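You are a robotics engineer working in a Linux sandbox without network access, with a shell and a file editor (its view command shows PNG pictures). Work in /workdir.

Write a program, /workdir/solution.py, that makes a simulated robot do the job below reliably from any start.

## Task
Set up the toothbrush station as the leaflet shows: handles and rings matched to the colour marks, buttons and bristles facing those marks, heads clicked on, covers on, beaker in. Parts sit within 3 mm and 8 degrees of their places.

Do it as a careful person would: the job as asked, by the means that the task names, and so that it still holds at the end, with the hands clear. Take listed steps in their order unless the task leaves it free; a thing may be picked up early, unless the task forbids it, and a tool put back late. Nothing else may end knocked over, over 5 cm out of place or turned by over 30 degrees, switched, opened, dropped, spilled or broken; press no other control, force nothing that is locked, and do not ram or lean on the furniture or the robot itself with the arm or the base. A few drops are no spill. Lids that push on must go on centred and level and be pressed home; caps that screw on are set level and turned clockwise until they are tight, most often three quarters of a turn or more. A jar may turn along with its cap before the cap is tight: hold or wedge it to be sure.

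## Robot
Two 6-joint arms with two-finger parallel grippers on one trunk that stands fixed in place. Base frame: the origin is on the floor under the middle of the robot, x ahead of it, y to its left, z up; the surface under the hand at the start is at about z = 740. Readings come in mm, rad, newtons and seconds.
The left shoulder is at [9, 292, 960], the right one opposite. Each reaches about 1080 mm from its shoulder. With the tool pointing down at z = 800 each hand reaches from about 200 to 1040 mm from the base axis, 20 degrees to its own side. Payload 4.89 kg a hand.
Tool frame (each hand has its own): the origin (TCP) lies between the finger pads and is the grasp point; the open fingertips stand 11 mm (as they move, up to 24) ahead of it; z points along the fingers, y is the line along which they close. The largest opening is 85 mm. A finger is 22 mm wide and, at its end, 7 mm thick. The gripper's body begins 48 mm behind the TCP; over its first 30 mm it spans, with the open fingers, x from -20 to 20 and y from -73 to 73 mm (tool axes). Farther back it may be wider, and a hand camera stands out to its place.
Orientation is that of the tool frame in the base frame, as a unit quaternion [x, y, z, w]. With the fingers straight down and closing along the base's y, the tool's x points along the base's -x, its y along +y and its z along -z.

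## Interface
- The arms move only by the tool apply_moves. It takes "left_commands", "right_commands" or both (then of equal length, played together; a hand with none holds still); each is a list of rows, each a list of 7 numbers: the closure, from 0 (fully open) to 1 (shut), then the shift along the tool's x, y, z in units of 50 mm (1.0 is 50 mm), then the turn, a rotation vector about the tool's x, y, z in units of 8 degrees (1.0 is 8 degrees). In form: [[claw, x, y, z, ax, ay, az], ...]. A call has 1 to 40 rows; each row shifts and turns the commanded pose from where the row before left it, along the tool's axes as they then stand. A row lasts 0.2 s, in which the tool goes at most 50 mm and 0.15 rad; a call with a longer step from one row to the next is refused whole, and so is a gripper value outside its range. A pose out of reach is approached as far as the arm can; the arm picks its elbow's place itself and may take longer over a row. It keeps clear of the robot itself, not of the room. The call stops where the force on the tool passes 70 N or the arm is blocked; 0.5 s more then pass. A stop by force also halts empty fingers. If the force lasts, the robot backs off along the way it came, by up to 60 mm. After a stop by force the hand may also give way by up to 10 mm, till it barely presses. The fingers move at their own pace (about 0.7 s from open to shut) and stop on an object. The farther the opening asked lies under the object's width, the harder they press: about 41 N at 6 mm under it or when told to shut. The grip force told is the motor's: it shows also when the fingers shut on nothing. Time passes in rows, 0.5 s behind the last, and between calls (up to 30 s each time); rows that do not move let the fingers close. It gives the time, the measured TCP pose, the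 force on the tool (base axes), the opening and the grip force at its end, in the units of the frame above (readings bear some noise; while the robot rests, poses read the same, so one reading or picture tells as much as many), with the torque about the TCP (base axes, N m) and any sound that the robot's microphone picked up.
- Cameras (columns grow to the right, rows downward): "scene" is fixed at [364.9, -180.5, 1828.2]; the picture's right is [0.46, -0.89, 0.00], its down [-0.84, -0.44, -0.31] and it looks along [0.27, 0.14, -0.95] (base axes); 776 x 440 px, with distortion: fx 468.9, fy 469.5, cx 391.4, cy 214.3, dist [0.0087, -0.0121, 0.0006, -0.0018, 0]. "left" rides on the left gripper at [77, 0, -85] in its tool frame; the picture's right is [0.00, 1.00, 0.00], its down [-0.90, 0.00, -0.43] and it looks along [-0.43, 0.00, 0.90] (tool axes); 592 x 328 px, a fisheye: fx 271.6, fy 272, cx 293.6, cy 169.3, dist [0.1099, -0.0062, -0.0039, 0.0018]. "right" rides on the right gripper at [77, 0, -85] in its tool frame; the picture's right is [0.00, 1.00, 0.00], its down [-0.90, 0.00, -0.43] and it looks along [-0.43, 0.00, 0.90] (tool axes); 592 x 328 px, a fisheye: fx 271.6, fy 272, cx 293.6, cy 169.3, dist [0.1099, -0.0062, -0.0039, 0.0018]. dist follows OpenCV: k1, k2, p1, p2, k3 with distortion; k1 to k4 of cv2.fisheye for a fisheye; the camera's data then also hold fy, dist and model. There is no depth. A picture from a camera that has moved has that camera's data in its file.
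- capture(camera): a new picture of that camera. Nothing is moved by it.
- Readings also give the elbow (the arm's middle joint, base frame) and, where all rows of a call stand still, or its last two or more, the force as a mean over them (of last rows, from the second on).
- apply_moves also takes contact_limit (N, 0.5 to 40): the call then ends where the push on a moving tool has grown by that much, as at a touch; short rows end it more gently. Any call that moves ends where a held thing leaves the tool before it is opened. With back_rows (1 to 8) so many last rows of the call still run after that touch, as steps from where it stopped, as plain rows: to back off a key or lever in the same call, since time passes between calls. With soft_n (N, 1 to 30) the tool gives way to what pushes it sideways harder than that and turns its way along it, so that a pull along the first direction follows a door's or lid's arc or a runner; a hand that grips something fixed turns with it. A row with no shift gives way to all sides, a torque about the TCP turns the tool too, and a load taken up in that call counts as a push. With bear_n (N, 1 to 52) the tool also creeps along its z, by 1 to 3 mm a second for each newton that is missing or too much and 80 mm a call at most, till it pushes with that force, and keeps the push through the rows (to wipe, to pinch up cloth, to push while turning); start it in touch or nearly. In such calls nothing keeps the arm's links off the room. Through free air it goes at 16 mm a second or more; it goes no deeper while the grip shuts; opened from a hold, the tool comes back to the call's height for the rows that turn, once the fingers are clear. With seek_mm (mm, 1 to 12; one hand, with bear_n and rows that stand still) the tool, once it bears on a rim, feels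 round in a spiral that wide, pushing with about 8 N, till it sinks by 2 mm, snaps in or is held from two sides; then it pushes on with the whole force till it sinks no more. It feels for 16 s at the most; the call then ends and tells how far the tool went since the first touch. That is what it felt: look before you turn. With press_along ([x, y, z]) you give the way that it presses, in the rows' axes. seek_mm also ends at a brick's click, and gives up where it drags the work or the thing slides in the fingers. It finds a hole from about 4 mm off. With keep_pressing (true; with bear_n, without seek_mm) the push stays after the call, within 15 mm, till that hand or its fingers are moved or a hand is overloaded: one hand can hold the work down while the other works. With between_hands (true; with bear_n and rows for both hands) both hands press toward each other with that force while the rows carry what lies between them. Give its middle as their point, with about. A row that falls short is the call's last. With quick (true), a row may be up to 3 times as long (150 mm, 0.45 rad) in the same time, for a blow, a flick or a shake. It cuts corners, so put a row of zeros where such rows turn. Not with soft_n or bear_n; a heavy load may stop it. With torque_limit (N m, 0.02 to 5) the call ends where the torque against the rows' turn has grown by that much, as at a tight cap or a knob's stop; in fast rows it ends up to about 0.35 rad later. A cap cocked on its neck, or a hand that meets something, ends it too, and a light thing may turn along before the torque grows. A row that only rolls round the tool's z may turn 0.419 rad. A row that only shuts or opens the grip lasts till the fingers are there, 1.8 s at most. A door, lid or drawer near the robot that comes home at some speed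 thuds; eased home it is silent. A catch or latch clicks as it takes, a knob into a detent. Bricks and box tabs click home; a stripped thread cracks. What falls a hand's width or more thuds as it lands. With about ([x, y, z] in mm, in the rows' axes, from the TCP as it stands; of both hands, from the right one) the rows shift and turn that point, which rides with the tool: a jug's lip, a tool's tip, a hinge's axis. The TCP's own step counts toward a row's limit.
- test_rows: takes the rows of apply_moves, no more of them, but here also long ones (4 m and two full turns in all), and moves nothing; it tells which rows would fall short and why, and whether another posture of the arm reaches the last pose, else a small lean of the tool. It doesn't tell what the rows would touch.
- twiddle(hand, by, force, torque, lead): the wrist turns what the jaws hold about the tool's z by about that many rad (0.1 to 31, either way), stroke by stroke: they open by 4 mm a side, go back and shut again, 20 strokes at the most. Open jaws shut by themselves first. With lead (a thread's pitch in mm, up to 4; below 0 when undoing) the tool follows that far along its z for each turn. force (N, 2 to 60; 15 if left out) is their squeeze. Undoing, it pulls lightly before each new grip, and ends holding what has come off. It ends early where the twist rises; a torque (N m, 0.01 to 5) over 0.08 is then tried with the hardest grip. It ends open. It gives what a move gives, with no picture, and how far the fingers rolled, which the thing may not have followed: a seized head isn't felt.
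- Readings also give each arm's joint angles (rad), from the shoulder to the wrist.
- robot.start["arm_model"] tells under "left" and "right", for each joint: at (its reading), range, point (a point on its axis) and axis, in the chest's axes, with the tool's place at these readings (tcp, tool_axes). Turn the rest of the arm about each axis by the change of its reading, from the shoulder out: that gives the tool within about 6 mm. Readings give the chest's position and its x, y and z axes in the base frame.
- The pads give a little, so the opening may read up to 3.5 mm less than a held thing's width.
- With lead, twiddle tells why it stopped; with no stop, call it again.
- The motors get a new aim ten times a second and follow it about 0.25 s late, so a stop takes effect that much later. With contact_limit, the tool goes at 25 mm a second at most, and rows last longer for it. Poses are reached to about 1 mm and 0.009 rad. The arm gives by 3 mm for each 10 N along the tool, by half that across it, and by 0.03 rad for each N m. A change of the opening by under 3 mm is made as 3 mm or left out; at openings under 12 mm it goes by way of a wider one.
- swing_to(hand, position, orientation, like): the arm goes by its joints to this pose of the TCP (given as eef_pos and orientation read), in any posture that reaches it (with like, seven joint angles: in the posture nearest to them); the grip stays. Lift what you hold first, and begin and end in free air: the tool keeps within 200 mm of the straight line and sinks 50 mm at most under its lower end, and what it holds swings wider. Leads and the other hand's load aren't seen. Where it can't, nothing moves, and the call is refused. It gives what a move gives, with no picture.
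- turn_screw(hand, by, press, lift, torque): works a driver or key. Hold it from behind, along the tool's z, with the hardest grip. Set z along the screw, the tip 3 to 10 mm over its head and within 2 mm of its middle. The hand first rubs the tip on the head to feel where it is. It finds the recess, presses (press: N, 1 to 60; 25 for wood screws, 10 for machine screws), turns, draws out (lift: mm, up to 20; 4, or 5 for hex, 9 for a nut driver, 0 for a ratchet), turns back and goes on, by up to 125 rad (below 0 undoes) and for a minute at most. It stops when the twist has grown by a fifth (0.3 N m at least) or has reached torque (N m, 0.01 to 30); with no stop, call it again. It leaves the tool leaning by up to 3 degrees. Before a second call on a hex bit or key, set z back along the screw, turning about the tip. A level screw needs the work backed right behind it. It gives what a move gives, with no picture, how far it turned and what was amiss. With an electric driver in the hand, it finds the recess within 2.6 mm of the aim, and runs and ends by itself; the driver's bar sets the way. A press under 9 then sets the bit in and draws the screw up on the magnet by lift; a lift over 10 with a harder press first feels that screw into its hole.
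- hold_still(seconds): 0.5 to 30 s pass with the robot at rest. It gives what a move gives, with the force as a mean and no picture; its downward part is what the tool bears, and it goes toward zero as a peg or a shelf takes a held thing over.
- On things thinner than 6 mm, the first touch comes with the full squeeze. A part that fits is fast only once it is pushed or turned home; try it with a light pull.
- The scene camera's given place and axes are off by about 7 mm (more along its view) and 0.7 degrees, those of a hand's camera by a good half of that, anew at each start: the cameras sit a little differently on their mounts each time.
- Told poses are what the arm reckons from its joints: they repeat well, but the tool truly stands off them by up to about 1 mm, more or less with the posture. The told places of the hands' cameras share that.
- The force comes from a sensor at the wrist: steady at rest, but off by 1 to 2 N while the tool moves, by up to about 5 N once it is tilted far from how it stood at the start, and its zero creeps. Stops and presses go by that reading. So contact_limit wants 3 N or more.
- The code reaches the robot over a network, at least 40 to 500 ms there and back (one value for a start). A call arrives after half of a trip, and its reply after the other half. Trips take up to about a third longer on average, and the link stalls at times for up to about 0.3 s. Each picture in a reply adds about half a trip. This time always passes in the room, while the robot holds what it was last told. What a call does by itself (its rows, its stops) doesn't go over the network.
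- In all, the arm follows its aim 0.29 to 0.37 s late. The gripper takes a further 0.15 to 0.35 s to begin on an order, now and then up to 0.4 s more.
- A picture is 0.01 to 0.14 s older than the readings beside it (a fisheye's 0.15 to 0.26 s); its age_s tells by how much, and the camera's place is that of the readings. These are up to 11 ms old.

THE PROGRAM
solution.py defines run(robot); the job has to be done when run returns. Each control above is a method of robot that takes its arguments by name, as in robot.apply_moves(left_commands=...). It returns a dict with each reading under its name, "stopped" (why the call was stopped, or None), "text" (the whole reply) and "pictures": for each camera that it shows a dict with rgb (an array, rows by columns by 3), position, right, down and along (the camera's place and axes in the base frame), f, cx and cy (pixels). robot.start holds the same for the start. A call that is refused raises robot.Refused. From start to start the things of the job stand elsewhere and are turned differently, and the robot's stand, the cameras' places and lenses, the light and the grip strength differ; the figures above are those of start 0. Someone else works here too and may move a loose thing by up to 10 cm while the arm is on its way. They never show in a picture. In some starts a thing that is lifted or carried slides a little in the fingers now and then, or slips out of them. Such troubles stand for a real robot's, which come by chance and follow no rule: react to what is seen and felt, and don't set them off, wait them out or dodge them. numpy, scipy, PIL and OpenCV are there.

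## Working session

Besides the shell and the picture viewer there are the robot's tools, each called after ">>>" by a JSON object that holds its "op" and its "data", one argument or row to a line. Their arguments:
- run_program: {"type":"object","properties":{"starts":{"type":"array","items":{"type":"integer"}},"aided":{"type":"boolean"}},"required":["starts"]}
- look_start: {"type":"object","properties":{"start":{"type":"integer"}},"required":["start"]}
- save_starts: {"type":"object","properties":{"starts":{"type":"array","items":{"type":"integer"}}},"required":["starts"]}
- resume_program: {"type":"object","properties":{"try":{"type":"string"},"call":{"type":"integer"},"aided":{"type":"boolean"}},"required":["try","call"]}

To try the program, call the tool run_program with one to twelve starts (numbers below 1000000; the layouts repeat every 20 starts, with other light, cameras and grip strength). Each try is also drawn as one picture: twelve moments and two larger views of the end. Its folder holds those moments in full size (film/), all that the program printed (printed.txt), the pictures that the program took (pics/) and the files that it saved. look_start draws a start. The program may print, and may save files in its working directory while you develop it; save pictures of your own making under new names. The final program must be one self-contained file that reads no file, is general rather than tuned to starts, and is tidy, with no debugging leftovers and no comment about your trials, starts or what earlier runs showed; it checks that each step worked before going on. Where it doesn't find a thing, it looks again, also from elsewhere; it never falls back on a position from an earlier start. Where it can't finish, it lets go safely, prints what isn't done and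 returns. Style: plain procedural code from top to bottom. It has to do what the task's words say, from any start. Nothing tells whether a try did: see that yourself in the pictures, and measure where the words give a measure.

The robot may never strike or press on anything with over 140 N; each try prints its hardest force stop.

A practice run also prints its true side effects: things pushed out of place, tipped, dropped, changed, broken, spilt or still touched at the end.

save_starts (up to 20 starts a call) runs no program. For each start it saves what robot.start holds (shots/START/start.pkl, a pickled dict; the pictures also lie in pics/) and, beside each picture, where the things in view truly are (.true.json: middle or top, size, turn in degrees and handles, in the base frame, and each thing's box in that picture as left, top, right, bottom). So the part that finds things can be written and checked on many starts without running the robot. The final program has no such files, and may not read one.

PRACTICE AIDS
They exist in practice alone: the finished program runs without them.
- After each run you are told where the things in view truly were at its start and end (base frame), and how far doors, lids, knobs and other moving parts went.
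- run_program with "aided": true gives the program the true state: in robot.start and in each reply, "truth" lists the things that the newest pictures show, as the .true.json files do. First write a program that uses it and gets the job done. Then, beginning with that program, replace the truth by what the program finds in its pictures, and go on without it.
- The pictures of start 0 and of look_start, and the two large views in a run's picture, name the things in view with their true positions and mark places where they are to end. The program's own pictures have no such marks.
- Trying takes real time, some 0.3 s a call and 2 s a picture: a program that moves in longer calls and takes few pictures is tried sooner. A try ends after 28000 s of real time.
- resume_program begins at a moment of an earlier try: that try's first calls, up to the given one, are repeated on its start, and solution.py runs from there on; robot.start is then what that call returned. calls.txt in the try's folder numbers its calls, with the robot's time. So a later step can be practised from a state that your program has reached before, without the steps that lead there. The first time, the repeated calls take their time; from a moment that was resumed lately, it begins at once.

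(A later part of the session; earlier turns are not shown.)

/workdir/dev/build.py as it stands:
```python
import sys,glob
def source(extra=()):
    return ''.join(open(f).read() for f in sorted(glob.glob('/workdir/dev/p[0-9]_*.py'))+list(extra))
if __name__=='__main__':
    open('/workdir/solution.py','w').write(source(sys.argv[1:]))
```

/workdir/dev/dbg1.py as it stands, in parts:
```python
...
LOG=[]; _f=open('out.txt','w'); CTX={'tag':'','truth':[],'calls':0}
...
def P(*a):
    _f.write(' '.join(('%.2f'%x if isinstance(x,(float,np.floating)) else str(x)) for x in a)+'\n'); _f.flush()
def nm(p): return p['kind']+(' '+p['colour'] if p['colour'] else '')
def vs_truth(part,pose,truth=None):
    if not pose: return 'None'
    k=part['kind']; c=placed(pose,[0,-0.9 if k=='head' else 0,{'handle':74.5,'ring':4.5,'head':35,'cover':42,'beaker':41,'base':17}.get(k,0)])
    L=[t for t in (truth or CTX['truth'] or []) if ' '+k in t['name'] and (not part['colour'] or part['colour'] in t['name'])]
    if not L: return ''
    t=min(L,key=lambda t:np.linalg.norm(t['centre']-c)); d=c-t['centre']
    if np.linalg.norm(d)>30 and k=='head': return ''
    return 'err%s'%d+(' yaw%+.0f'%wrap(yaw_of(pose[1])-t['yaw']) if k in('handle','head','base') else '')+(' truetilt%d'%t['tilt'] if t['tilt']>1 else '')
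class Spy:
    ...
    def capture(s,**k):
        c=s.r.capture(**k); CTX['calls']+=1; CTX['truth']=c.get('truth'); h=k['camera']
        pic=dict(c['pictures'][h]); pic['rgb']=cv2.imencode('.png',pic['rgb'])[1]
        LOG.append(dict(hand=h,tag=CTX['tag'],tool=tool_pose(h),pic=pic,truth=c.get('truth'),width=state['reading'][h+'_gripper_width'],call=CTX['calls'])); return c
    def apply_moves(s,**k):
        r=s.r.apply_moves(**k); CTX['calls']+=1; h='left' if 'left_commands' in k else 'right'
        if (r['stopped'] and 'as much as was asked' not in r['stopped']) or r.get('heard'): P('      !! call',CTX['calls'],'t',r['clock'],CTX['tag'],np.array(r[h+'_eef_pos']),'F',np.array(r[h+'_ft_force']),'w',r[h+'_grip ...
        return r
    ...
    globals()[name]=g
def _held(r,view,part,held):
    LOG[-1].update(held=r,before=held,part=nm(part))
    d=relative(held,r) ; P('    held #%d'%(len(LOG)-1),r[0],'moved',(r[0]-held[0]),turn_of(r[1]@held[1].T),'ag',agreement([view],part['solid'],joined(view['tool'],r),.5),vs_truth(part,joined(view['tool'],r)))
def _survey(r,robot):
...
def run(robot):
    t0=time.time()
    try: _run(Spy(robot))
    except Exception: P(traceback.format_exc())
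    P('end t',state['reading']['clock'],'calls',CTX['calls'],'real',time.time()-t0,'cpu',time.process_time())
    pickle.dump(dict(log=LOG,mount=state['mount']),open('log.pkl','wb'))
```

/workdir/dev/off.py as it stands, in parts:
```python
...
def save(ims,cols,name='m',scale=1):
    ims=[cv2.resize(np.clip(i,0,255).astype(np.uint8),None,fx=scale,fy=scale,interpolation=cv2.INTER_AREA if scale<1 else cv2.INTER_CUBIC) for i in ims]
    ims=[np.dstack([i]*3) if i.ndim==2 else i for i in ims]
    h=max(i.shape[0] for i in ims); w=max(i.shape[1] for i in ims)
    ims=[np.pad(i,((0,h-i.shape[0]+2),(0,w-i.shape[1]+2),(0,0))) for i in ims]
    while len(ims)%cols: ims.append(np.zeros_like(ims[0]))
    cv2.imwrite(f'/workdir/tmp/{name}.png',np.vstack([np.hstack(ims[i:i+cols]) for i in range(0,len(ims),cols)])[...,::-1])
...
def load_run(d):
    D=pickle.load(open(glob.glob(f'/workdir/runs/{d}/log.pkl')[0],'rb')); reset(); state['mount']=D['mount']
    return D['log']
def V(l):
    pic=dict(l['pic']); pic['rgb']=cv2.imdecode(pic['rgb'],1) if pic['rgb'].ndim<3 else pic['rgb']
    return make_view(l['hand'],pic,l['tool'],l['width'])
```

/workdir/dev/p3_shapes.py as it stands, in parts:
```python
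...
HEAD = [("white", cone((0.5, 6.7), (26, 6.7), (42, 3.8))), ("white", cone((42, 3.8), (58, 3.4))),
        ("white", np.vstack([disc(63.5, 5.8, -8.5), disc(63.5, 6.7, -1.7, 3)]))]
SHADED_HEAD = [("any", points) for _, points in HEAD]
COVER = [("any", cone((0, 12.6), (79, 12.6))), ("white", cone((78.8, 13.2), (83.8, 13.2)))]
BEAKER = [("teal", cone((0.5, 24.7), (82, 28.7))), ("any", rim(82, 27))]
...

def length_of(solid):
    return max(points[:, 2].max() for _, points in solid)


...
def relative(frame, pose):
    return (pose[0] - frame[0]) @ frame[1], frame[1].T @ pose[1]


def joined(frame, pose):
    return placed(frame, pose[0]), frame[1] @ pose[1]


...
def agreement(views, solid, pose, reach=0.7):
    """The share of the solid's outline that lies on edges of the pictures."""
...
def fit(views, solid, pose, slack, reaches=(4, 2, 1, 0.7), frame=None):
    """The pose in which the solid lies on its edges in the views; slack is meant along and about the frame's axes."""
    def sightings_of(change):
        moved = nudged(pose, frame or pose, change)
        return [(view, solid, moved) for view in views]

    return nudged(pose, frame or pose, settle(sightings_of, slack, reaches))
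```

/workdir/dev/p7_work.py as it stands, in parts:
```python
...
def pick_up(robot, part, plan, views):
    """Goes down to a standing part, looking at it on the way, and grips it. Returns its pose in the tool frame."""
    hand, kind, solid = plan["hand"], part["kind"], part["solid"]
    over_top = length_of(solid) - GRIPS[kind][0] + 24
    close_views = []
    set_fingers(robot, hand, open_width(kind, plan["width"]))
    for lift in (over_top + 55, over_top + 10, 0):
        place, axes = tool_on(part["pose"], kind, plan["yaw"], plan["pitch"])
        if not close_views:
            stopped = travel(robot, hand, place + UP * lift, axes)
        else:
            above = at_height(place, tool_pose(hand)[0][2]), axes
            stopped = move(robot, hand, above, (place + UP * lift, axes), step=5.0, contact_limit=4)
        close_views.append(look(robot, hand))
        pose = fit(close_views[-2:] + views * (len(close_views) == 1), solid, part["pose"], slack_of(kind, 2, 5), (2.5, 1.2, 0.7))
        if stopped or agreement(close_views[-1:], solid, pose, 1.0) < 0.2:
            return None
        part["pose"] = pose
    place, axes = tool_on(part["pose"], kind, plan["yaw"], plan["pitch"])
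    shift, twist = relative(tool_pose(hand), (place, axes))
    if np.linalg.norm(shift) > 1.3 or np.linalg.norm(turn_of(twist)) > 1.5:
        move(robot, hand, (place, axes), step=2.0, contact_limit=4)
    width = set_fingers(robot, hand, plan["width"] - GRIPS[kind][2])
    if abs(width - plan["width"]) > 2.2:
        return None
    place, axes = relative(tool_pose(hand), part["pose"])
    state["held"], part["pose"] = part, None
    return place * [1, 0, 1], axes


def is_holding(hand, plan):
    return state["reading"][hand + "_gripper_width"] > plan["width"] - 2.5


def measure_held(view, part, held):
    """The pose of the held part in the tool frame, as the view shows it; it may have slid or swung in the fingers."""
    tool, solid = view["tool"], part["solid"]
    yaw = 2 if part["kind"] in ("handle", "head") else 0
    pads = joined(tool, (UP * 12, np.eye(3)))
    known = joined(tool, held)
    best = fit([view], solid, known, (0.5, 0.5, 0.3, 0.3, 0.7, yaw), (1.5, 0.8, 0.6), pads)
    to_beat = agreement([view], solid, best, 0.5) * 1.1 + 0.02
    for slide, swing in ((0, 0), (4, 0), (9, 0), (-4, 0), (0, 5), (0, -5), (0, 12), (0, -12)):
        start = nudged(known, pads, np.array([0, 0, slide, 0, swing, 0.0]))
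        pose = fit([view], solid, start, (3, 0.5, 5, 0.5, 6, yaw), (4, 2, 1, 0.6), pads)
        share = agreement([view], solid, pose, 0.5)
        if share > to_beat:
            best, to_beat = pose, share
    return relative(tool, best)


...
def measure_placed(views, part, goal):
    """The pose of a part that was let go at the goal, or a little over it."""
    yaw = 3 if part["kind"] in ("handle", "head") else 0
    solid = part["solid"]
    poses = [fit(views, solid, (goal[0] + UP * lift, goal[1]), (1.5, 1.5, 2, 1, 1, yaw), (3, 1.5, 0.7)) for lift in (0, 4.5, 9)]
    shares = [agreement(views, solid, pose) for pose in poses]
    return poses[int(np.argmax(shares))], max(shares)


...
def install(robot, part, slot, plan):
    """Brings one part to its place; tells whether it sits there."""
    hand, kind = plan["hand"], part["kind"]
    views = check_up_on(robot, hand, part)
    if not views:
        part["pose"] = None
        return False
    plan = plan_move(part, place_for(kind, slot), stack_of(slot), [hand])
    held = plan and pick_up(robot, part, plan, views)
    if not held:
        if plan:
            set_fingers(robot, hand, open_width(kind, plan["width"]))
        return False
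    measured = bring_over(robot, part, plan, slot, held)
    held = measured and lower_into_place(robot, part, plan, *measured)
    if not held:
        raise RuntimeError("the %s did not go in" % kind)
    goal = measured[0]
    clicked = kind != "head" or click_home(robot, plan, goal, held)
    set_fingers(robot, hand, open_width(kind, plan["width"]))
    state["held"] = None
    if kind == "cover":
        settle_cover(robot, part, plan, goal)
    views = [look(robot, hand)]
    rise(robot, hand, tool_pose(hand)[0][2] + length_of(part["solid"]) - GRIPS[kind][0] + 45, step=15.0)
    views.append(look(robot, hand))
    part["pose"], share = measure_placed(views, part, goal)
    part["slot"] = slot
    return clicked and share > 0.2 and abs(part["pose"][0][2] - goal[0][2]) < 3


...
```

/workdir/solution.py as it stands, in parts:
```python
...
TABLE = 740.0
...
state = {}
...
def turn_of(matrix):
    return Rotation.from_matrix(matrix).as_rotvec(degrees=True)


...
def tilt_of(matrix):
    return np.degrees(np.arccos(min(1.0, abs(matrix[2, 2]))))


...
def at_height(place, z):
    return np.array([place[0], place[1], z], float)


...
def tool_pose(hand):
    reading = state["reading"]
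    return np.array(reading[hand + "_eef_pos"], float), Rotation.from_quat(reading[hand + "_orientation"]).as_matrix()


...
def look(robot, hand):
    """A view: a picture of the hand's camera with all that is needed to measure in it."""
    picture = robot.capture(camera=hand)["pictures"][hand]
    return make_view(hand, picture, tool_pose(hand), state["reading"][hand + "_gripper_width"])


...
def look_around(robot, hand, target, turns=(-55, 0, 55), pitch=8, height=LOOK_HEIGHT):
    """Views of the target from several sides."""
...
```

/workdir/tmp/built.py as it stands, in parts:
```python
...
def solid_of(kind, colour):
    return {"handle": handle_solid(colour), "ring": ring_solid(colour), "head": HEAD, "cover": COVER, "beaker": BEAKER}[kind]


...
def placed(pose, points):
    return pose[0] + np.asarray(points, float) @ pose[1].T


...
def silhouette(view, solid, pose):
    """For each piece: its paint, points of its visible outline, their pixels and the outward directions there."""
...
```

```bash
cd /workdir && cp dev/cal20b.pkl dev/cal20.pkl && python3 - <<'EOF'
s=open('dev/p3_shapes.py').read()
s=s.replace('''SHADED_HEAD = [("any", points) for _, points in HEAD]
''','')
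s=s.replace('''def length_of(solid):''','''def shaded(solid):
    """The solid as it shows in the gripper's shadow, where its white pieces may be darker than what lies behind."""
    return [("any" if paint == "white" else paint, points) for paint, points in solid]


def length_of(solid):''')
open('dev/p3_shapes.py','w').write(s)
s=open('dev/p7_work.py').read()
s=s.replace('''hand, kind, solid = plan["hand"], part["kind"], part["solid"]
    over_top''','''hand, kind, solid = plan["hand"], part["kind"], shaded(part["solid"])
    over_top''')
s=s.replace('''    state["held"], part["pose"] = part, None
    return place * [1, 0, 1], axes
''','''    state["held"], part["pose"] = part, None
    return measure_held(look(robot, hand), part, (place * [1, 0, 1], axes))
''')
s=s.replace('''tool, solid = view["tool"], part["solid"]''','''tool, solid = view["tool"], shaded(part["solid"])''')
s=s.replace("0.5) * 1.1 + 0.02","0.5) * 1.3 + 0.06")
s=s.replace('''    solid = part["solid"]
    poses = [fit(views''','''    solid = shaded(part["solid"])
    poses = [fit(views''')
s=s.replace('''    if not held:
        raise RuntimeError("the %s did not go in" % kind)
''','''    if not held:
        if is_holding(hand, plan):
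            raise RuntimeError("the %s did not go in" % kind)
        state["held"] = None
        look_around(robot, hand, at_height(tool_pose(hand)[0], TABLE))
        return False
''')
s=s.replace('''    part["slot"] = slot
    return clicked and''','''    part["slot"] = slot
    return clicked and''')
open('dev/p7_work.py','w').write(s)
s=open('dev/dbg1.py').read()
s=s.replace('''def _held(r,view,part,held):
    LOG[-1].update(held=r,before=held,part=nm(part))
    d=relative(held,r) ; P('    held #%d'%(len(LOG)-1),r[0],'moved',(r[0]-held[0]),turn_of(r[1]@held[1].T),'ag',agreement([view],part['solid'],joined(view['tool'],r),.5),vs_truth(part,joined(view['tool'],r)))''','''def _held(r,view,part,held):
    LOG[-1].update(held=r,before=held,part=nm(part))
    P('    held #%d'%(len(LOG)-1),r[0],'moved',(r[0]-held[0]),turn_of(r[1]@held[1].T),'ag',agreement([view],shaded(part['solid']),joined(view['tool'],r),.5),vs_truth(part,joined(view['tool'],r),None,view['tool'][1]),'tilt %.0f'%tilt_of(view['tool'][1]@r[1]),'w',view['opening'])''')
s=s.replace("def vs_truth(part,pose,truth=None):","def vs_truth(part,pose,truth=None,axes=np.eye(3)):").replace("'err%s'%d+","'err%s'%(d@axes)+")
s=s.replace("call=CTX['calls']))","call=CTX['calls'],t=state['reading']['clock'],F=state['reading'][h+'_ft_force'],M=state['reading'][h+'_moment']))")
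s=s.replace("        if (r['stopped'] and","        CALLS.append((CTX['calls'],CTX['tag'],h,{q:v for q,v in k.items() if 'commands' not in q},{q:r.get(q) for q in ('clock','stopped','heard',h+'_eef_pos',h+'_orientation',h+'_ft_force',h+'_moment',h+'_gripper_width',h+'_gripper_force')}))\n        if (r['stopped'] and")
s=s.replace("LOG=[];","LOG=[]; CALLS=[];").replace("dict(log=LOG,","dict(log=LOG,calls=CALLS,")
open('dev/dbg1.py','w').write(s)
EOF
python3 dev/build.py dev/dbg1.py && python3 -c "import ast;ast.parse(open('/workdir/solution.py').read())"
```

```text
(no output)
```

>>> {"op": "run_program", "data": {
  "starts": [0,1,2,3,4,5],
  "aided": true
}}

```text
start 0: the program ran to its end; ended at 1095 s after 639 calls; force stops 0; side effects: tb beaker is still touched; picture: runs/018_start0/film.png
truly, at the start (base frame, mm): charging base middle [552.0, -123.0, 757.0], turned -37.0 degrees; green brush handle middle [609.0, 42.0, 814.0], turned 41.0 degrees; green ring middle [526.0, 142.0, 744.0], turned -73.0 degrees; clear brush cover middle [760.0, -373.0, 782.0], turned -142.0 degrees; orange brush handle middle [695.0, 406.0, 814.0], turned -121.0 degrees; orange ring middle [606.0, 449.0, 744.0], turned 129.0 degrees; clear brush cover middle [729.0, -421.0, 782.0], turned -94.0 degrees; purple brush handle middle [538.0, 92.0, 814.0], turned -80.0 degrees; purple ring middle [666.0, 52.0, 744.0], turned -85.0 degrees; clear brush cover middle [750.0, -154.0, 782.0], turned -67.0 degrees; pink brush handle middle [842.0, -69.0, 814.0], turned -14.0 degrees; pink ring middle [767.0, 167.0, 744.0], turned 62.0 degrees; clear brush cover middle [823.0, -432.0, 782.0], turned 92.0 degrees; teal rinse beaker middle [751.0, -258.0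, 781.0], turned 98.0 degrees; brush head middle [642.0, -307.0, 783.0], turned -69.0 degrees; brush head middle [638.0, -361.0, 783.0], turned -134.0 degrees
truly, at the end (base frame, mm): charging base middle [552.0, -123.0, 757.0], turned -37.0 degrees; green brush handle middle [461.0, -53.0, 828.0], turned -36.0 degrees; green ring middle [461.0, -54.0, 876.0], turned -111.0 degrees; clear brush cover middle [505.0, -87.0, 914.0], turned 152.0 degrees; orange brush handle middle [504.0, -87.0, 828.0], turned -34.0 degrees; orange ring middle [505.0, -87.0, 876.0], turned 90.0 degrees; clear brush cover middle [592.0, -152.0, 914.0], turned -134.0 degrees; purple brush handle middle [548.0, -120.0, 828.0], turned -38.0 degrees; purple ring middle [548.0, -120.0, 876.0], turned -119.0 degrees; clear brush cover middle [461.0, -54.0, 914.0], turned -103.0 degrees; pink brush handle middle [591.0, -153.0, 828.0], turned -37.0 degrees; pink ring middle [592.0, -152.0, 876.0], turned 25.0 degrees; clear brush cover middle [548.0, -120.0, 914.0], turned 54.0 degrees; teal rinse beaker middle [635.0, -190.0, 850.0], turned -115.0 degrees; brush head middle [504.0, -87.0, 916.0], turned -39.0 degrees; brush head middle [548.0, -120.0, 916.0], turned -37.0 degrees

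start 1: the program ran to its end; ended at 1115 s after 580 calls; force stops 0; side effects: none; picture: runs/018_start1/film.png
truly, at the start (base frame, mm): charging base middle [643.0, 166.0, 757.0], turned 170.0 degrees; green brush handle middle [482.0, 421.0, 814.0], turned 91.0 degrees; green ring middle [903.0, 426.0, 744.0], turned -108.0 degrees; clear brush cover middle [605.0, -178.0, 782.0], turned 135.0 degrees; orange brush handle middle [539.0, 474.0, 814.0], turned -102.0 degrees; orange ring middle [638.0, 487.0, 744.0], turned -158.0 degrees; clear brush cover middle [844.0, 43.0, 782.0], turned 107.0 degrees; purple brush handle middle [647.0, 324.0, 814.0], turned -124.0 degrees; purple ring middle [683.0, 586.0, 744.0], turned -87.0 degrees; clear brush cover middle [599.0, -317.0, 782.0], turned -18.0 degrees; pink brush handle middle [619.0, 389.0, 814.0], turned -174.0 degrees; pink ring middle [677.0, -7.0, 744.0], turned 114.0 degrees; clear brush cover middle [752.0, -386.0, 782.0], turned -111.0 degrees; teal rinse beaker middle [533.0, -134.0, 781.0], turned -113.0 degrees; brush head middle [741.0, -134.0, 783.0], turned -62.0 degrees; brush head middle [744.0, -188.0, 783.0], turned -127.0 degrees
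truly, at the end (base frame, mm): charging base middle [643.0, 166.0, 757.0], turned 170.0 degrees; green brush handle middle [756.0, 146.0, 828.0], turned 171.0 degrees; green ring middle [756.0, 146.0, 876.0], turned -123.0 degrees; clear brush cover middle [756.0, 146.0, 914.0], turned 125.0 degrees; orange brush handle middle [702.0, 155.0, 828.0], turned 172.0 degrees; orange ring middle [702.0, 154.0, 876.0], turned -170.0 degrees; clear brush cover middle [702.0, 154.0, 914.0], turned 112.0 degrees; purple brush handle middle [647.0, 165.0, 828.0], turned -14.0 degrees; purple ring middle [647.0, 165.0, 876.0], turned -96.0 degrees; clear brush cover middle [593.0, 176.0, 914.0], turned 152.0 degrees; pink brush handle middle [594.0, 175.0, 828.0], turned 173.0 degrees; pink ring middle [593.0, 176.0, 876.0], turned 100.0 degrees; clear brush cover middle [647.0, 165.0, 914.0], turned 62.0 degrees; teal rinse beaker middle [535.0, 185.0, 803.0], turned -123.0 degrees; brush head middle [756.0, 146.0, 916.0], turned 171.0 degrees; brush head middle [702.0, 156.0, 916.0], turned 174.0 degrees

start 2: the program ran to its end; ended at 832 s after 476 calls; force stops 0; side effects: tb head3 is still touched; tb ring pink does not stay where it was left; tb pink does not stay where it was left; picture: runs/018_start2/film.png
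truly, at the start (base frame, mm): charging base middle [638.0, 85.0, 757.0], turned -93.0 degrees; green brush handle middle [812.0, 173.0, 814.0], turned 68.0 degrees; green ring middle [437.0, 445.0, 744.0], turned 146.0 degrees; clear brush cover middle [673.0, -106.0, 782.0], turned -107.0 degrees; orange brush handle middle [813.0, 294.0, 814.0], turned 72.0 degrees; orange ring middle [730.0, 22.0, 744.0], turned 17.0 degrees; clear brush cover middle [730.0, -159.0, 782.0], turned 106.0 degrees; purple brush handle middle [539.0, 176.0, 814.0], turned -145.0 degrees; purple ring middle [500.0, 118.0, 744.0], turned 10.0 degrees; clear brush cover middle [791.0, -250.0, 782.0], turned -163.0 degrees; pink brush handle middle [744.0, 115.0, 814.0], turned 138.0 degrees; pink ring middle [747.0, 228.0, 744.0], turned -117.0 degrees; clear brush cover middle [527.0, -281.0, 782.0], turned 37.0 degrees; teal rinse beaker middle [495.0, -14.0, 781.0], turned 4.0 degrees; brush head middle [627.0, -197.0, 783.0], turned -58.0 degrees; brush head middle [634.0, -250.0, 783.0], turned -123.0 degrees
truly, at the end (base frame, mm): charging base middle [638.0, 85.0, 757.0], turned -93.0 degrees; green brush handle middle [645.0, 200.0, 828.0], turned -91.0 degrees; green ring middle [645.0, 201.0, 876.0], turned 54.0 degrees; clear brush cover middle [673.0, -106.0, 782.0], turned -107.0 degrees; orange brush handle middle [642.0, 145.0, 828.0], turned -95.0 degrees; orange ring middle [642.0, 144.0, 876.0], turned -108.0 degrees; clear brush cover middle [730.0, -159.0, 782.0], turned 106.0 degrees; purple brush handle middle [639.0, 90.0, 828.0], turned -94.0 degrees; purple ring middle [638.0, 91.0, 876.0], turned -83.0 degrees; clear brush cover middle [791.0, -250.0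, 782.0], turned -163.0 degrees; pink brush handle middle [635.0, 34.0, 833.0], turned -92.0 degrees; pink ring middle [636.0, 33.0, 880.0], turned 62.0 degrees; clear brush cover middle [527.0, -281.0, 782.0], turned 37.0 degrees; teal rinse beaker middle [495.0, -14.0, 781.0], turned 4.0 degrees; brush head middle [645.0, 200.0, 916.0], turned -92.0 degrees; brush head middle [641.0, 145.0, 916.0], turned -87.0 degrees

start 3: the program ran to its end; ended at 1135 s after 582 calls; force stops 0; side effects: none; picture: runs/018_start3/film.png
truly, at the start (base frame, mm): charging base middle [560.0, 65.0, 757.0], turned -74.0 degrees; green brush handle middle [641.0, 312.0, 814.0], turned -118.0 degrees; green ring middle [739.0, 17.0, 744.0], turned 32.0 degrees; clear brush cover middle [513.0, -234.0, 782.0], turned -99.0 degrees; orange brush handle middle [830.0, 226.0, 814.0], turned 113.0 degrees; orange ring middle [949.0, 319.0, 744.0], turned 108.0 degrees; clear brush cover middle [762.0, -179.0, 782.0], turned -59.0 degrees; purple brush handle middle [541.0, 261.0, 814.0], turned 4.0 degrees; purple ring middle [704.0, 205.0, 744.0], turned -9.0 degrees; clear brush cover middle [800.0, -348.0, 782.0], turned 79.0 degrees; pink brush handle middle [804.0, 522.0, 814.0], turned 105.0 degrees; pink ring middle [815.0, 405.0, 744.0], turned 0.0 degrees; clear brush cover middle [812.0, -197.0, 782.0], turned -7.0 degrees; teal rinse beaker middle [773.0, -73.0, 781.0], turned -60.0 degrees; brush head middle [664.0, -139.0, 783.0], turned -62.0 degrees; brush head middle [666.0, -193.0, 783.0], turned -127.0 degrees
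truly, at the end (base frame, mm): charging base middle [560.0, 65.0, 757.0], turned -74.0 degrees; green brush handle middle [528.0, 175.0, 828.0], turned -71.0 degrees; green ring middle [528.0, 175.0, 876.0], turned 64.0 degrees; clear brush cover middle [544.0, 123.0, 914.0], turned -173.0 degrees; orange brush handle middle [544.0, 122.0, 828.0], turned -73.0 degrees; orange ring middle [544.0, 123.0, 876.0], turned -15.0 degrees; clear brush cover middle [559.0, 70.0, 914.0], turned -132.0 degrees; purple brush handle middle [559.0, 69.0, 828.0], turned -73.0 degrees; purple ring middle [559.0, 70.0, 876.0], turned -149.0 degrees; clear brush cover middle [528.0, 175.0, 914.0], turned 3.0 degrees; pink brush handle middle [575.0, 17.0, 828.0], turned -77.0 degrees; pink ring middle [575.0, 17.0, 876.0], turned -39.0 degrees; clear brush cover middle [576.0, 17.0, 914.0], turned -91.0 degrees; teal rinse beaker middle [596.0, -57.0, 799.0], turned 27.0 degrees; brush head middle [527.0, 175.0, 916.0], turned -75.0 degrees; brush head middle [559.0, 69.0, 916.0], turned -77.0 degrees

start 4: the program ran to its end; ended at 1161 s after 692 calls; force stops 0; side effects: tb cover3 is still touched; tb beaker is still touched; picture: runs/018_start4/film.png
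truly, at the start (base frame, mm): charging base middle [543.0, 5.0, 757.0], turned -87.0 degrees; green brush handle middle [522.0, 493.0, 814.0], turned -136.0 degrees; green ring middle [601.0, 507.0, 744.0], turned 17.0 degrees; clear brush cover middle [770.0, -293.0, 782.0], turned 1.0 degrees; orange brush handle middle [686.0, 127.0, 814.0], turned -137.0 degrees; orange ring middle [464.0, 458.0, 744.0], turned -90.0 degrees; clear brush cover middle [695.0, -51.0, 782.0], turned -127.0 degrees; purple brush handle middle [700.0, 43.0, 814.0], turned -139.0 degrees; purple ring middle [705.0, 195.0, 744.0], turned -8.0 degrees; clear brush cover middle [750.0, -155.0, 782.0], turned -77.0 degrees; pink brush handle middle [527.0, 347.0, 814.0], turned 118.0 degrees; pink ring middle [631.0, 65.0, 744.0], turned 151.0 degrees; clear brush cover middle [410.0, -447.0, 782.0], turned -8.0 degrees; teal rinse beaker middle [767.0, -50.0, 781.0], turned 77.0 degrees; brush head middle [610.0, -247.0, 783.0], turned -84.0 degrees; brush head middle [592.0, -299.0, 783.0], turned -149.0 degrees
truly, at the end (base frame, mm): charging base middle [543.0, 5.0, 757.0], turned -87.0 degrees; green brush handle middle [536.0, 119.0, 828.0], turned -88.0 degrees; green ring middle [536.0, 120.0, 876.0], turned -68.0 degrees; clear brush cover middle [542.0, 10.0, 914.0], turned -87.0 degrees; orange brush handle middle [540.0, 65.0, 828.0], turned -90.0 degrees; orange ring middle [540.0, 65.0, 876.0], turned -175.0 degrees; clear brush cover middle [544.0, 104.0, 916.0], turned 148.0 degrees; purple brush handle middle [543.0, 10.0, 828.0], turned -92.0 degrees; pink brush handle middle [546.0, -43.0, 829.0], turned -90.0 degrees; pink ring middle [545.0, -40.0, 877.0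], turned -102.0 degrees; teal rinse beaker middle [546.0, -102.0, 818.0], turned 171.0 degrees; brush head middle [493.0, 225.0, 747.0], turned -51.0 degrees; brush head middle [545.0, -39.0, 917.0], turned -76.0 degrees; brush head middle [539.0, 65.0, 916.0], turned -87.0 degrees; brush head middle [542.0, 10.0, 916.0], turned -87.0 degrees; head holder middle [588.0, -326.0, 750.0], turned -109.0 degrees

start 5: the program ran to its end; ended at 1204 s after 576 calls; force stops 0; side effects: tb beaker is still touched; picture: runs/018_start5/film.png
truly, at the start (base frame, mm): charging base middle [492.0, 25.0, 757.0], turned 90.0 degrees; green brush handle middle [630.0, 137.0, 814.0], turned 20.0 degrees; green ring middle [768.0, 79.0, 744.0], turned -135.0 degrees; clear brush cover middle [795.0, -241.0, 782.0], turned 1.0 degrees; orange brush handle middle [812.0, 245.0, 814.0], turned 55.0 degrees; orange ring middle [541.0, 355.0, 744.0], turned -19.0 degrees; clear brush cover middle [522.0, -413.0, 782.0], turned -109.0 degrees; purple brush handle middle [698.0, 56.0, 814.0], turned 38.0 degrees; purple ring middle [536.0, 289.0, 744.0], turned 54.0 degrees; clear brush cover middle [475.0, -213.0, 782.0], turned 85.0 degrees; pink brush handle middle [742.0, 415.0, 814.0], turned -78.0 degrees; pink ring middle [583.0, -24.0, 744.0], turned -159.0 degrees; clear brush cover middle [335.0, -159.0, 782.0], turned 93.0 degrees; teal rinse beaker middle [782.0, -121.0, 781.0], turned -41.0 degrees; brush head middle [585.0, -186.0, 783.0], turned -74.0 degrees; brush head middle [576.0, -239.0, 783.0], turned -139.0 degrees
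truly, at the end (base frame, mm): charging base middle [492.0, 25.0, 757.0], turned 90.0 degrees; green brush handle middle [492.0, -90.0, 828.0], turned 90.0 degrees; green ring middle [492.0, -90.0, 876.0], turned -45.0 degrees; clear brush cover middle [492.0, 75.0, 914.0], turned 75.0 degrees; orange brush handle middle [493.0, -35.0, 828.0], turned 87.0 degrees; orange ring middle [493.0, -35.0, 876.0], turned 65.0 degrees; clear brush cover middle [492.0, -90.0, 914.0], turned -17.0 degrees; purple brush handle middle [492.0, 20.0, 828.0], turned 89.0 degrees; purple ring middle [491.0, 20.0, 876.0], turned 144.0 degrees; clear brush cover middle [493.0, -35.0, 914.0], turned 174.0 degrees; pink brush handle middle [492.0, 76.0, 828.0], turned 84.0 degrees; pink ring middle [492.0, 75.0, 876.0], turned 96.0 degrees; clear brush cover middle [491.0, 20.0, 914.0], turned -177.0 degrees; teal rinse beaker middle [464.0, -530.0, 1079.0], turned -65.0 degrees; brush head middle [493.0, -90.0, 916.0], turned 94.0 degrees; brush head middle [493.0, 20.0, 916.0], turned 91.0 degrees
```

```bash
cd /workdir; for s in 0 1 2 3 4 5; do echo "=== $s"; awk '/^== install/{h=$3" "$4" "$5" "$6" "$7" "$8} /-> False/{print h,"FALSE"} /Error/{print h,$0} /^end t/{print} /!!/{if($0!~/snap/)print "   ",h,substr($0,1,200)}' runs/018_start$s/out.txt | cut -c1-230 | head -30; done
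```

```text
=== 0
beaker slot 4 call 545 t     raise RuntimeError("the %s did not go in" % kind)
beaker slot 4 call 545 t RuntimeError: the beaker did not go in
end t 1094.60 calls 639 real 1279.73 cpu 122.20
=== 1
head slot 0 call 282 t FALSE
head slot 2 call 347 t FALSE
    head slot 3 call 379 t       !! call 407 t 788.70 install [586.7 178.3 912.4] F [0.2 0.1 0.2] w 28.80  thud, thud
head slot 3 call 379 t FALSE
end t 1114.60 calls 580 real 1230.21 cpu 121.24
=== 2
head slot 3 call 382 t     raise RuntimeError("the %s did not go in" % kind)
head slot 3 call 382 t RuntimeError: the head did not go in
end t 831.70 calls 476 real 984.79 cpu 84.93
=== 3
head slot 2 call 355 t FALSE
head slot 3 call 391 t FALSE
    beaker slot 4 call 554 t       !! call 573 t 1118.70 bring_over [585.5 -19.9 876.6] F [ 0.3 -1.   0.4] w 61.90 stopped in row 16 (right hand): the held thing left the tool; the commanded pose is now the measured one 
beaker slot 4 call 554 t FALSE
end t 1134.40 calls 582 real 1207.41 cpu 119.57
=== 4
ring green slot 0 call 178 FALSE
ring purple slot 2 call 236 FALSE
    head slot 0 call 297 t       !! call 328 t 587.40 install [537.1 123.  998.6] F [ 0.1  0.2 -0.3] w 28.30  thud
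head slot 0 call 297 t FALSE
cover slot 0 call 423 t FALSE
beaker slot 4 call 598 t     raise RuntimeError("the %s did not go in" % kind)
beaker slot 4 call 598 t RuntimeError: the beaker did not go in
end t 1160.70 calls 692 real 1415.21 cpu 122.22
=== 5
    beaker slot 4 call 550 t       !! call 569 t 1187.90 bring_over [492.4 115.5 879.7] F [0.9 0.7 1.5] w 52.80 stopped in row 16 (right hand): the held thing left the tool; the commanded pose is now the measured one 
beaker slot 4 call 550 t FALSE
end t 1203.60 calls 576 real 1308.69 cpu 117.48
```

```bash
cd /workdir && for s in 0 3 5; do echo "=== $s"; grep -A13 "install beaker" runs/018_start$s/out.txt | cut -c1-210 | sed 's/np.float64//g'; done
```

```text
=== 0
== install beaker slot 4 call 545 t 962.70 [ 753.  -258.1  740. ] {'merit': 43.5, 'hand': 'right', 'yaw': 0, 'last yaw': 180, 'pitch': 10, 'width': 57.0, 'clearance': 18.2}
  check #238 3 err[ 1.8 -0.5  0. ] ag 0.63 
    held #242 [12.5 -0.1 74.2] moved [-0.1 -0.1 -0.1] [-0.1 -0.2  0. ] ag 0.58 err[-0.6 -0.4 -1.4] tilt 0 w 56.60
  pick #242 [12.5 -0.1 74.2] w 56.60 18.20 err[ 0.3 -0.4  1.5] {'yaw': 0, 'last yaw': 180, 'pitch': 10} clear 18.17
    held #243 [14.  -1.1 74.5] moved [ 1.5 -1.   0.3] [-0.  -0.1 -0. ] ag 0.62 err[ 1.3 -1.2 -1.1] tilt 1 w 56.60
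    held #244 [ 8.5 -0.8 64.7] moved [-5.4  0.3 -9.8] [-0.2 -6.9  0. ] ag 0.59 err[ 2.1 -1.  -1.3] truetilt6 tilt 7 w 55.50
    goal [ 640.9 -189.8  762.8] vs base [0. 0. 0.] base err[ 1.3 -0.3  0.8] yaw-0
    held #245 [ 8.3 -0.7 64.6] moved [-0.2  0.2 -0.1] [-0.  -0.2  0. ] ag 0.52 err[ 1.2 -1.3 -1.2] truetilt3 tilt 3 w 55.50
    goal [ 640.8 -189.7  762.6] vs base [0. 0. 0.] base err[ 1.2 -0.2  0.6] yaw-0
    held #246 [ 8.5 -0.2 64.6] moved [0.1 0.4 0. ] [-0.1  0.1 -0. ] ag 0.52 err[ 1.4 -1.1 -1. ] tilt 1 w 55.50
    held #247 [ 8.7 -0.7 64.7] moved [ 0.2 -0.5  0.1] [0.  0.1 0. ] ag 0.52 err[ 1.9 -1.1 -0.9] tilt 0 w 55.50
    held #248 [ 8.6 -0.4 64.5] moved [-0.1  0.3 -0.1] [ 0.  -0.1 -0. ] ag 0.52 err[ 1.5 -1.2 -1.6] tilt 0 w 55.50
    held #249 [ 8.8 -0.4 64.6] moved [ 0.2 -0.   0.1] [-0.   0.1  0. ] ag 0.52 err[ 2.7 -1.2 -1.6] tilt 0 w 55.50
    held #250 [ 8.9 -0.4 64.7] moved [0.1 0.1 0.1] [-0.  0.  0.] ag 0.53 err[ 2.1 -0.6 -1. ] tilt 0 w 55.50
=== 3
== install beaker slot 4 call 554 t 1079.10 [774.2 -72.3 740. ] {'merit': 43.5, 'hand': 'right', 'yaw': 0, 'last yaw': 180, 'pitch': 10, 'width': 57.0, 'clearance': 18.7}
  check #241 3 err[1.9 0.9 0. ] ag 0.63 
    held #245 [13.3  0.  72.9] moved [-0.7  0.  -0.5] [-0.2 -0.6 -0. ] ag 0.59 err[ 0.4  0.1 -1.8] tilt 1 w 57.10
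  pick #245 [13.3  0.  72.9] w 57.10 19.20 err[-0.7  0.1  1.7] {'yaw': 0, 'last yaw': 180, 'pitch': 10} clear 18.70
    held #246 [14.  -2.  73.1] moved [ 0.7 -2.   0.2] [ 0.1  0.5 -0. ] ag 0.64 err[ 0.6 -1.9 -1.5] tilt 0 w 57.10
      !! call 573 t 1118.70 bring_over [585.5 -19.9 876.6] F [ 0.3 -1.   0.4] w 61.90 stopped in row 16 (right hand): the held thing left the tool; the commanded pose is now the measured one 
    held #247 [14.1 -2.1 73.1] moved [ 0.1 -0.1  0. ] [-0.  0. -0.] ag 0.08 err[-44.8  -3.  -36.8] truetilt71 tilt 0 w 61.90
    goal [593.5 -39.6 762.8] vs base [0. 0. 0.] base err[1.9 0.8 0.8] yaw+1
   -> False
end t 1134.40 calls 582 real 1207.41 cpu 119.57
=== 5
== install beaker slot 4 call 550 t 1147.50 [ 783.3 -121.9  740. ] {'merit': 43.0, 'hand': 'right', 'yaw': 0, 'last yaw': 180, 'pitch': 10, 'width': 57.0, 'clearance': 19.2}
  check #239 3 err[ 1.1 -0.9  0. ] ag 0.66 
    held #243 [12.2  0.2 73.7] moved [-0.1  0.2 -0. ] [-0.1 -0.1  0. ] ag 0.66 err[-0.2 -1.  -2.5] tilt 0 w 57.10
  pick #243 [12.2  0.2 73.7] w 57.10 18.50 err[-0.2 -1.   2.5] {'yaw': 0, 'last yaw': 180, 'pitch': 10} clear 19.18
    held #244 [11.7  1.2 73.9] moved [-0.6  1.1  0.2] [ 0.  -0.1 -0. ] ag 0.64 err[-1.1  1.3 -2.5] tilt 0 w 57.10
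      !! call 569 t 1187.90 bring_over [492.4 115.5 879.7] F [0.9 0.7 1.5] w 52.80 stopped in row 16 (right hand): the held thing left the tool; the commanded pose is now the measured one 
   -> False
end t 1203.60 calls 576 real 1308.69 cpu 117.48
```

```bash
cd /workdir && cat > tmp/inhand.py <<'EOF'
# true in-hand motion of held parts
exec(open('/workdir/dev/off.py').read())
for d in sys.argv[1:]:
    L=load_run(d); ref=None
    for i,l in enumerate(L):
        if 'held' not in l: ref=None; continue
        k=l['part'].split()[0]; c=placed(joined(l['tool'],l['held']),[0,0,{'handle':74.5,'ring':4.5,'head':35,'cover':42,'beaker':41}[k]])
        T=[t for t in l['truth'] if ' '+k in t['name'] and l['part'].split()[-1] in t['name']]
        if not T: continue
        t=min(T,key=lambda t:np.linalg.norm(t['centre']-c))
        if np.linalg.norm(t['centre']-c)>40: continue
        q=(t['centre']-l['tool'][0])@l['tool'][1]; e=(c-l['tool'][0])@l['tool'][1]
        tl=t['tilt']-tilt_of(l['tool'][1]@l['before'][1])
        if ref is None: ref=q;eref=e;last=q;elast=e
        if np.abs(q-last).max()>2.2 or np.abs(e-elast).max()>1.6: print(d[4:],i,l['part'],l['tag'][:5],'true',q-ref,'est',e-eref,'tilt',t['tilt'],'est %.0f'%tilt_of(l['tool'][1]@l['held'][1]),'w',l['width'])
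        last=q;elast=e
EOF
python3 tmp/inhand.py 018_start{0,1,2,3,4,5} | grep -v beaker | head -70
```

```text
start1 42 handle orange bring true [-0.53 -0.31 12.9 ] est [-0.   -1.03 13.8 ] tilt 0 est 0 w 26.8
start1 68 handle pink bring true [ 0.64 -0.05 19.41] est [-1.02 -0.14 -0.02] tilt 1 est 1 w 26.8
start1 69 handle pink bring true [ 1.03 -0.32 20.3 ] est [ 0.07 -1.07 10.52] tilt 1 est 3 w 26.8
start1 133 head bring true [-0.22 -0.46 -0.13] est [-0.81 -1.67  3.72] tilt 5 est 2 w 13.6
start2 69 handle pink bring true [ 0.15 -0.07  0.4 ] est [-0.01 -1.67  0.1 ] tilt 0 est 0 w 26.9
start2 121 ring pink bring true [ 0.35 -0.11 -0.7 ] est [0.54 1.62 0.21] tilt 0 est 0 w 21.1
start3 42 handle orange bring true [ 1.02  0.93 16.21] est [ 0.36  1.12 -0.04] tilt 1 est 1 w 26.9
start3 44 handle orange bring true [-2.62  0.48 16.05] est [-1.78  1.67  9.36] tilt 6 est 6 w 26.9
start3 45 handle orange lower true [-6.88  0.79 15.44] est [-7.3   1.48 17.99] tilt 5 est 5 w 26.9
start3 70 handle pink bring true [0.86 1.04 4.89] est [ 1.17  0.75 -0.03] tilt 1 est 2 w 26.9
start3 96 ring purple bring true [ 0.22  1.11 -0.4 ] est [1.89 0.08 0.5 ] tilt 0 est 1 w 22.1
start3 122 ring orange bring true [ 1.18 -0.02 -0.67] est [ 1.89 -0.04  0.51] tilt 1 est 1 w 21.1
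start4 71 handle pink bring true [ 0.18 -0.63  0.39] est [-1.8   0.88 -0.21] tilt 0 est 1 w 26.8
start4 123 ring pink bring true [-0.24  0.89 -0.5 ] est [-4.48  0.02  1.99] tilt 0 est 2 w 21.6
start4 138 head bring true [0.55 1.37 0.71] est [-3.88  1.51  3.76] tilt 1 est 2 w 13.7
```

```bash
cd /workdir && cat > tmp/sec.sh <<'EOF'
#!/bin/bash
# sec.sh run "pattern"
awk -v p="$2" '/^== /{on=($0~p)} on' runs/$1/out.txt | sed "s/np.float64//g; s/'merit': [0-9.]*, //; s/'//g; s/, width: [0-9.]*//; s/  */ /g; s/\[ /[/g" | cut -c1-${3:-190}
EOF
chmod +x tmp/sec.sh; tmp/sec.sh 018_start1 "head slot [023]" | grep -v "check\|pick"; tmp/sec.sh 018_start3 "head slot [23]" | grep -v "check\|pick"
```

```text
== install head slot 0 call 282 t 524.10 [739.9 -134. 748. ] {hand: left, yaw: 165, last yaw: 165, pitch: 0, clearance: 9.0}
 held #132 [0.1 1.8 31.9] moved [-0.4 1.8 0.7] [-0.5 5.3 3.4] ag 0.66 err[-4.5 1.6 1.3] yaw-1 tilt 5 w 13.60
 held #133 [0.7 0.5 35.5] moved [0.6 -1.3 3.6] [-0.5 2.4 0.9] ag 0.68 err[-5.1 0.4 5.1] yaw-2 truetilt5 tilt 2 w 13.60
 held #134 [-0.2 0.4 35.4] moved [-0.9 -0.1 -0.1] [0. -0.7 -0.9] ag 0.68 err[-6.1 0.1 5.4] yaw-2 truetilt8 tilt 1 w 13.60
 goal [754.2 145.9 881.9] vs base [0.3 0.1 0. ] base err[-1.7 0.5 0.9] yaw-0
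 held #135 [-0.4 0.5 35.5] moved [-0.3 0.1 0.1] [0.1 -0.6 0. ] ag 0.70 err[-5.5 0.3 5. ] yaw-2 truetilt7 tilt 1 w 13.60
 goal [754.9 146. 882. ] vs base [-0.2 -0.1 0. ] base err[-1.5 0.4 1. ] yaw-0
 held #136 [-0.8 0.2 35.4] moved [-0.3 -0.3 -0.1] [0.1 -0.1 0.1] ag 0.71 err[-5.6 0.2 5.1] yaw-1 truetilt6 tilt 0 w 13.60
 lowered 15.60
 !! call 310 t 592.00 click_home [751.6 147. 912.2] F [0.1 -1.2 18.5] w 13.60 snap
 click True F 18.50 h -4.87
 placed #138 [-0.6 0.3 -3. ] [0.1 -1.4 1.4] ag 0.73 err[1.4 0.4 -2.1] yaw+0
 -> False
== install head slot 2 call 347 t 669.70 [744.9 -243.6 748.5] {hand: right, yaw: 0, last yaw: 0, pitch: 0, clearance: 9.4}
 held #158 [-0.8 -0.7 32.4] moved [-0.1 -0.7 0.1] [-0.1 0. -0.2] ag 0.50 tilt 0 w 13.60
 held #159 [-0.3 -1. 32.5] moved [0.6 -0.2 0.1] [0.2 0.2 -3.1] ag 0.50 tilt 0 w 13.60
 held #160 [-0.3 -1. 32.5] moved [0. -0. 0.] [0. -0.1 -0.3] ag 0.45 tilt 0 w 13.60
 goal [644.7 165.3 881.9] vs base [-0.2 0.3 0. ] base err[-3.3 0.6 0.9] yaw-0
 held #161 [-0.3 -1.1 32.5] moved [-0.1 -0.1 -0. ] [0.1 -0. -0.5] ag 0.46 tilt 0 w 13.60
 goal [644.6 165.5 881.9] vs base [-0.1 0.2 0. ] base err[-3.3 0.5 0.9] yaw-0
 held #162 [-0. -0.9 32.6] moved [0.3 0.2 0. ] [-0.1 0.1 0.2] ag 0.45 tilt 0 w 13.60
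 lowered 13.64
 click False F 38.30 h -2.86
 placed #164 [-1.2 0. 1.2] [-0.2 0.3 -3.7] ag 0.51 
 -> False
== install head slot 3 call 379 t 732.90 [748.4 -298.3 748.8] {hand: right, yaw: 0, last yaw: 0, pitch: 0, clearance: 9.8}
 held #171 [0.2 -0.8 32.9] moved [0.1 -0.8 0.1] [-0.1 0.1 -0.3] ag 0.62 tilt 0 w 13.60
 held #172 [4. -0. 21.8] moved [3.7 0.8 -11.1] [0.5 -4.9 1.2] ag 0.56 tilt 5 w 12.80
 held #173 [3.6 0. 21.7] moved [-0.4 0. -0.1] [-0. -0.1 0.4] ag 0.57 tilt 1 w 12.80
 goal [591.3 175.2 881.7] vs base [-1. -0.5 0. ] base err[-3.5 0.3 0.7] yaw+0
 held #174 [3.4 -0.1 21.6] moved [-0.2 -0.1 -0. ] [-0. -0.4 0.5] ag 0.57 tilt 0 w 12.80
 goal [591.4 176. 881.6] vs base [-1. -1.2 0. ] base err[-3.6 0.3 0.6] yaw+0
 held #175 [3.2 -0.1 21.5] moved [-0.2 -0.1 -0.1] [-0.1 0.1 0. ] ag 0.55 tilt 0 w 12.80
 lowered 11.80
 click False F 38.20 h 8.97
 !! call 407 t 788.70 install [586.7 178.3 912.4] F [0.2 0.1 0.2] w 28.80 thud, thud
 placed #177 [-1.1 0.4 1.9] [0. -0.8 1.2] ag 0.34 
 -> False
== install head slot 2 call 355 t 701.80 [668.5 -193.1 749.4] {hand: right, yaw: 0, last yaw: 0, pitch: 0, clearance: 7.4}
 held #161 [0.6 -0.6 31.4] moved [0.2 -0.6 0.1] [-0. 0.2 0.8] ag 0.54 err[1.4 -1. -1. ] yaw+4 tilt 0 w 13.70
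 held #162 [0.2 0.3 31.3] moved [-0.3 0.9 -0.2] [0.2 0.6 0.6] ag 0.58 err[1.2 -0. -1.2] yaw+3 tilt 1 w 13.70
 held #163 [0.8 0.5 31.3] moved [0.6 0.2 0. ] [0.1 0.9 -0.3] ag 0.62 err[1. 0.6 -1.1] yaw+4 tilt 1 w 13.70
 goal [559.5 71.5 882. ] vs base [-1.5 0.4 0. ] base err[1. 0.1 1. ] yaw+1
 held #164 [0.4 0.6 31.3] moved [-0.4 0.2 0. ] [0. -0.3 0.6] ag 0.64 err[1.3 0.7 -0.6] yaw+3 truetilt2 tilt 1 w 13.70
 goal [559.9 70.6 881.9] vs base [-0.4 0.5 0. ] base err[1. 0.3 0.9] yaw+1
 held #165 [0. 0.4 31.2] moved [-0.4 -0.3 -0. ] [-0.1 0.1 0.1] ag 0.63 err[0.1 0.3 -0.6] yaw+3 tilt 0 w 13.70
 held #166 [0.2 0.4 31.3] moved [0.1 0. 0.1] [0.1 0.2 0.5] ag 0.61 err[0.4 0.1 -1.2] yaw+3 tilt 0 w 13.70
 lowered 15.32
 !! call 387 t 765.50 click_home [560.8 72. 912.2] F [-3.3 -1.4 37.1] w 13.70 snap
 click True F 37.10 h -0.97
 placed #168 [-3.4 -1. 6.5] [-0.6 1.4 2.2] ag 0.54 err[-0.3 3.6 7.4] yaw+6
 -> False
== install head slot 3 call 391 t 770.90 [673.3 -303.2 749.6] {hand: right, yaw: 0, last yaw: 0, pitch: 0, clearance: 7.5}
 held #175 [0.5 0.6 32.4] moved [0.2 0.6 0.1] [0.4 0.1 1.1] ag 0.55 tilt 0 w 13.70
 held #176 [0.9 0.6 32.4] moved [0.5 0. 0. ] [-0.1 0.8 -0.9] ag 0.50 tilt 1 w 13.70
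 held #177 [1.3 0.7 32.5] moved [0.3 0.1 0.1] [-0.1 0.4 0. ] ag 0.56 tilt 1 w 13.70
 goal [574.8 18.1 881.7] vs base [-0.7 0.2 0. ] base err[0.6 0.3 0.7] yaw+0
 held #178 [1.4 0.6 32.5] moved [0.1 -0.1 0. ] [-0.1 0.3 0.2] ag 0.58 tilt 0 w 13.70
 goal [574.7 17.2 881.5] vs base [0.2 -0.1 0. ] base err[0.7 0.3 0.5] yaw+0
 held #179 [1.1 0.9 32.5] moved [-0.3 0.3 -0.1] [-0.1 0.2 0.4] ag 0.59 tilt 0 w 13.70
 lowered 14.88
 !! call 417 t 820.00 click_home [575.2 17.7 914.7] F [-1.5 -1.4 29.6] w 13.70 snap
 click True F 29.60 h 0.68
 placed #181 [0.2 0.6 -3.1] [0.2 1.2 -1.7] ag 0.66 
 -> False
```

```bash
cd /workdir && cat > tmp/crop.py <<'EOF'
# crop.py run idx... : crops round the fingers
exec(open('/workdir/dev/off.py').read())
L=load_run(sys.argv[1]); ims=[]
for a in sys.argv[2:]:
    l=L[int(a)]; v=V(l); im=255*(v['rgb']/255)**.7
    im=cv2.resize(im[110:328,233:353],None,fx=2.2,fy=2.2,interpolation=cv2.INTER_CUBIC)
    if 'held' in l:
        k=l['part'].split(); S=solid_of(k[0],k[-1])
        for _,_,px,_ in silhouette(v,S,joined(v['tool'],l['held'])):
            for p in px[::2]: cv2.circle(im,tuple(((p-[233,110]+.5)*2.2-.5).round().astype(int).tolist()),0,(255,0,0),-1)
    cv2.putText(im,a,(3,14),0,.5,(255,255,0)); ims.append(im)
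save(ims,7)
EOF
python3 tmp/crop.py 018_start1 158 159 160 161 162 163 164 171 172 173 174 175 176 177
python3 - <<'EOF'
import pickle
D=pickle.load(open('/workdir/runs/018_start1/log.pkl','rb'))
for c in D['calls']:
    if 370<=c[0]<=377 or 388<=c[0]<=408: print(c[0],c[1][:8],{k:v for k,v in c[3].items() if k!='press_along'},*[str(v)[:60] for k,v in c[4].items() if 'orient' not in k and v is not None])
EOF
```

```text
371 lower_in {} 718.6 [645.1, 164.1, 942.5] [-0.1, 0.3, 0.0] [-0.05, -0.01, 0.01] 13.6 39.8
372 lower_in {'contact_limit': 4} 721.9 stopped in row 13 (right hand): the force on the tool change [645.3, 164.5, 928.1] [0.2, 0.2, -0.1] [0.01, 0.02, 0.02] 13.6 39.6
374 click_ho {'bear_n': 30} 724.9 [645.7, 165.1, 913.4] [-1.2, -0.6, 25.7] [0.0, 0.12, 0.01] 13.6 39.9
375 click_ho {'bear_n': 38} 727.7 [645.8, 165.9, 911.6] [-1.6, -1.3, 38.3] [-0.31, 0.18, 0.0] 13.6 39.6
376 install {} 730.1 [646.1, 165.7, 912.1] [0.0, -0.2, 1.0] [0.03, 0.02, 0.01] 28.4 0.0
389 pick_up {'contact_limit': 4} 753.1 [747.3, -298.4, 853.6] [-0.1, -0.2, 0.6] [0.03, -0.01, 0.0] 28.4 0.0
391 pick_up {'contact_limit': 4} 757.9 [748.4, -298.1, 781.5] [0.3, -0.1, 0.4] [0.01, 0.06, 0.0] 28.4 0.0
393 pick_up {} 759.5 [748.4, -298.1, 781.7] [0.1, 0.1, 0.8] [-0.03, 0.04, 0.0] 13.6 39.8
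395 bring_ov {} 761.3 [748.9, -298.2, 811.0] [0.3, 0.4, -0.7] [-0.05, 0.06, -0.02] 13.6 40.1
396 bring_ov {} 769.5 [570.5, 176.9, 1061.7] [0.2, -0.3, 0.0] [0.03, 0.04, 0.01] 12.8 39.6
398 bring_ov {} 772.9 [565.0, 179.2, 952.9] [-0.1, 0.3, 0.2] [-0.04, 0.02, 0.0] 12.8 39.4
400 bring_ov {} 775.1 [586.0, 176.3, 931.0] [-0.6, 0.3, 0.4] [-0.04, -0.06, -0.02] 12.8 40.1
402 lower_in {} 777.1 [586.3, 176.8, 931.1] [-0.5, 0.1, 0.0] [-0.02, -0.07, -0.01] 12.8 39.7
403 lower_in {'contact_limit': 4} 780.6 stopped in row 14 (right hand): the force on the tool change [586.5, 177.0, 914.6] [0.1, 0.5, 1.2] [-0.07, 0.08, 0.01] 12.8 39.2
405 click_ho {'bear_n': 30} 783.7 [586.7, 178.0, 913.1] [-3.9, -1.2, 28.8] [-0.1, 0.05, -0.01] 12.8 40.0
406 click_ho {'bear_n': 38} 786.5 [586.3, 178.4, 911.7] [-4.8, -1.1, 38.2] [-0.16, -0.01, -0.02] 12.8 39.9
407 install {} 788.7 thud, thud [586.7, 178.3, 912.4] [0.2, 0.1, 0.2] [-0.03, 0.04, 0.01] 28.8 0.0
```

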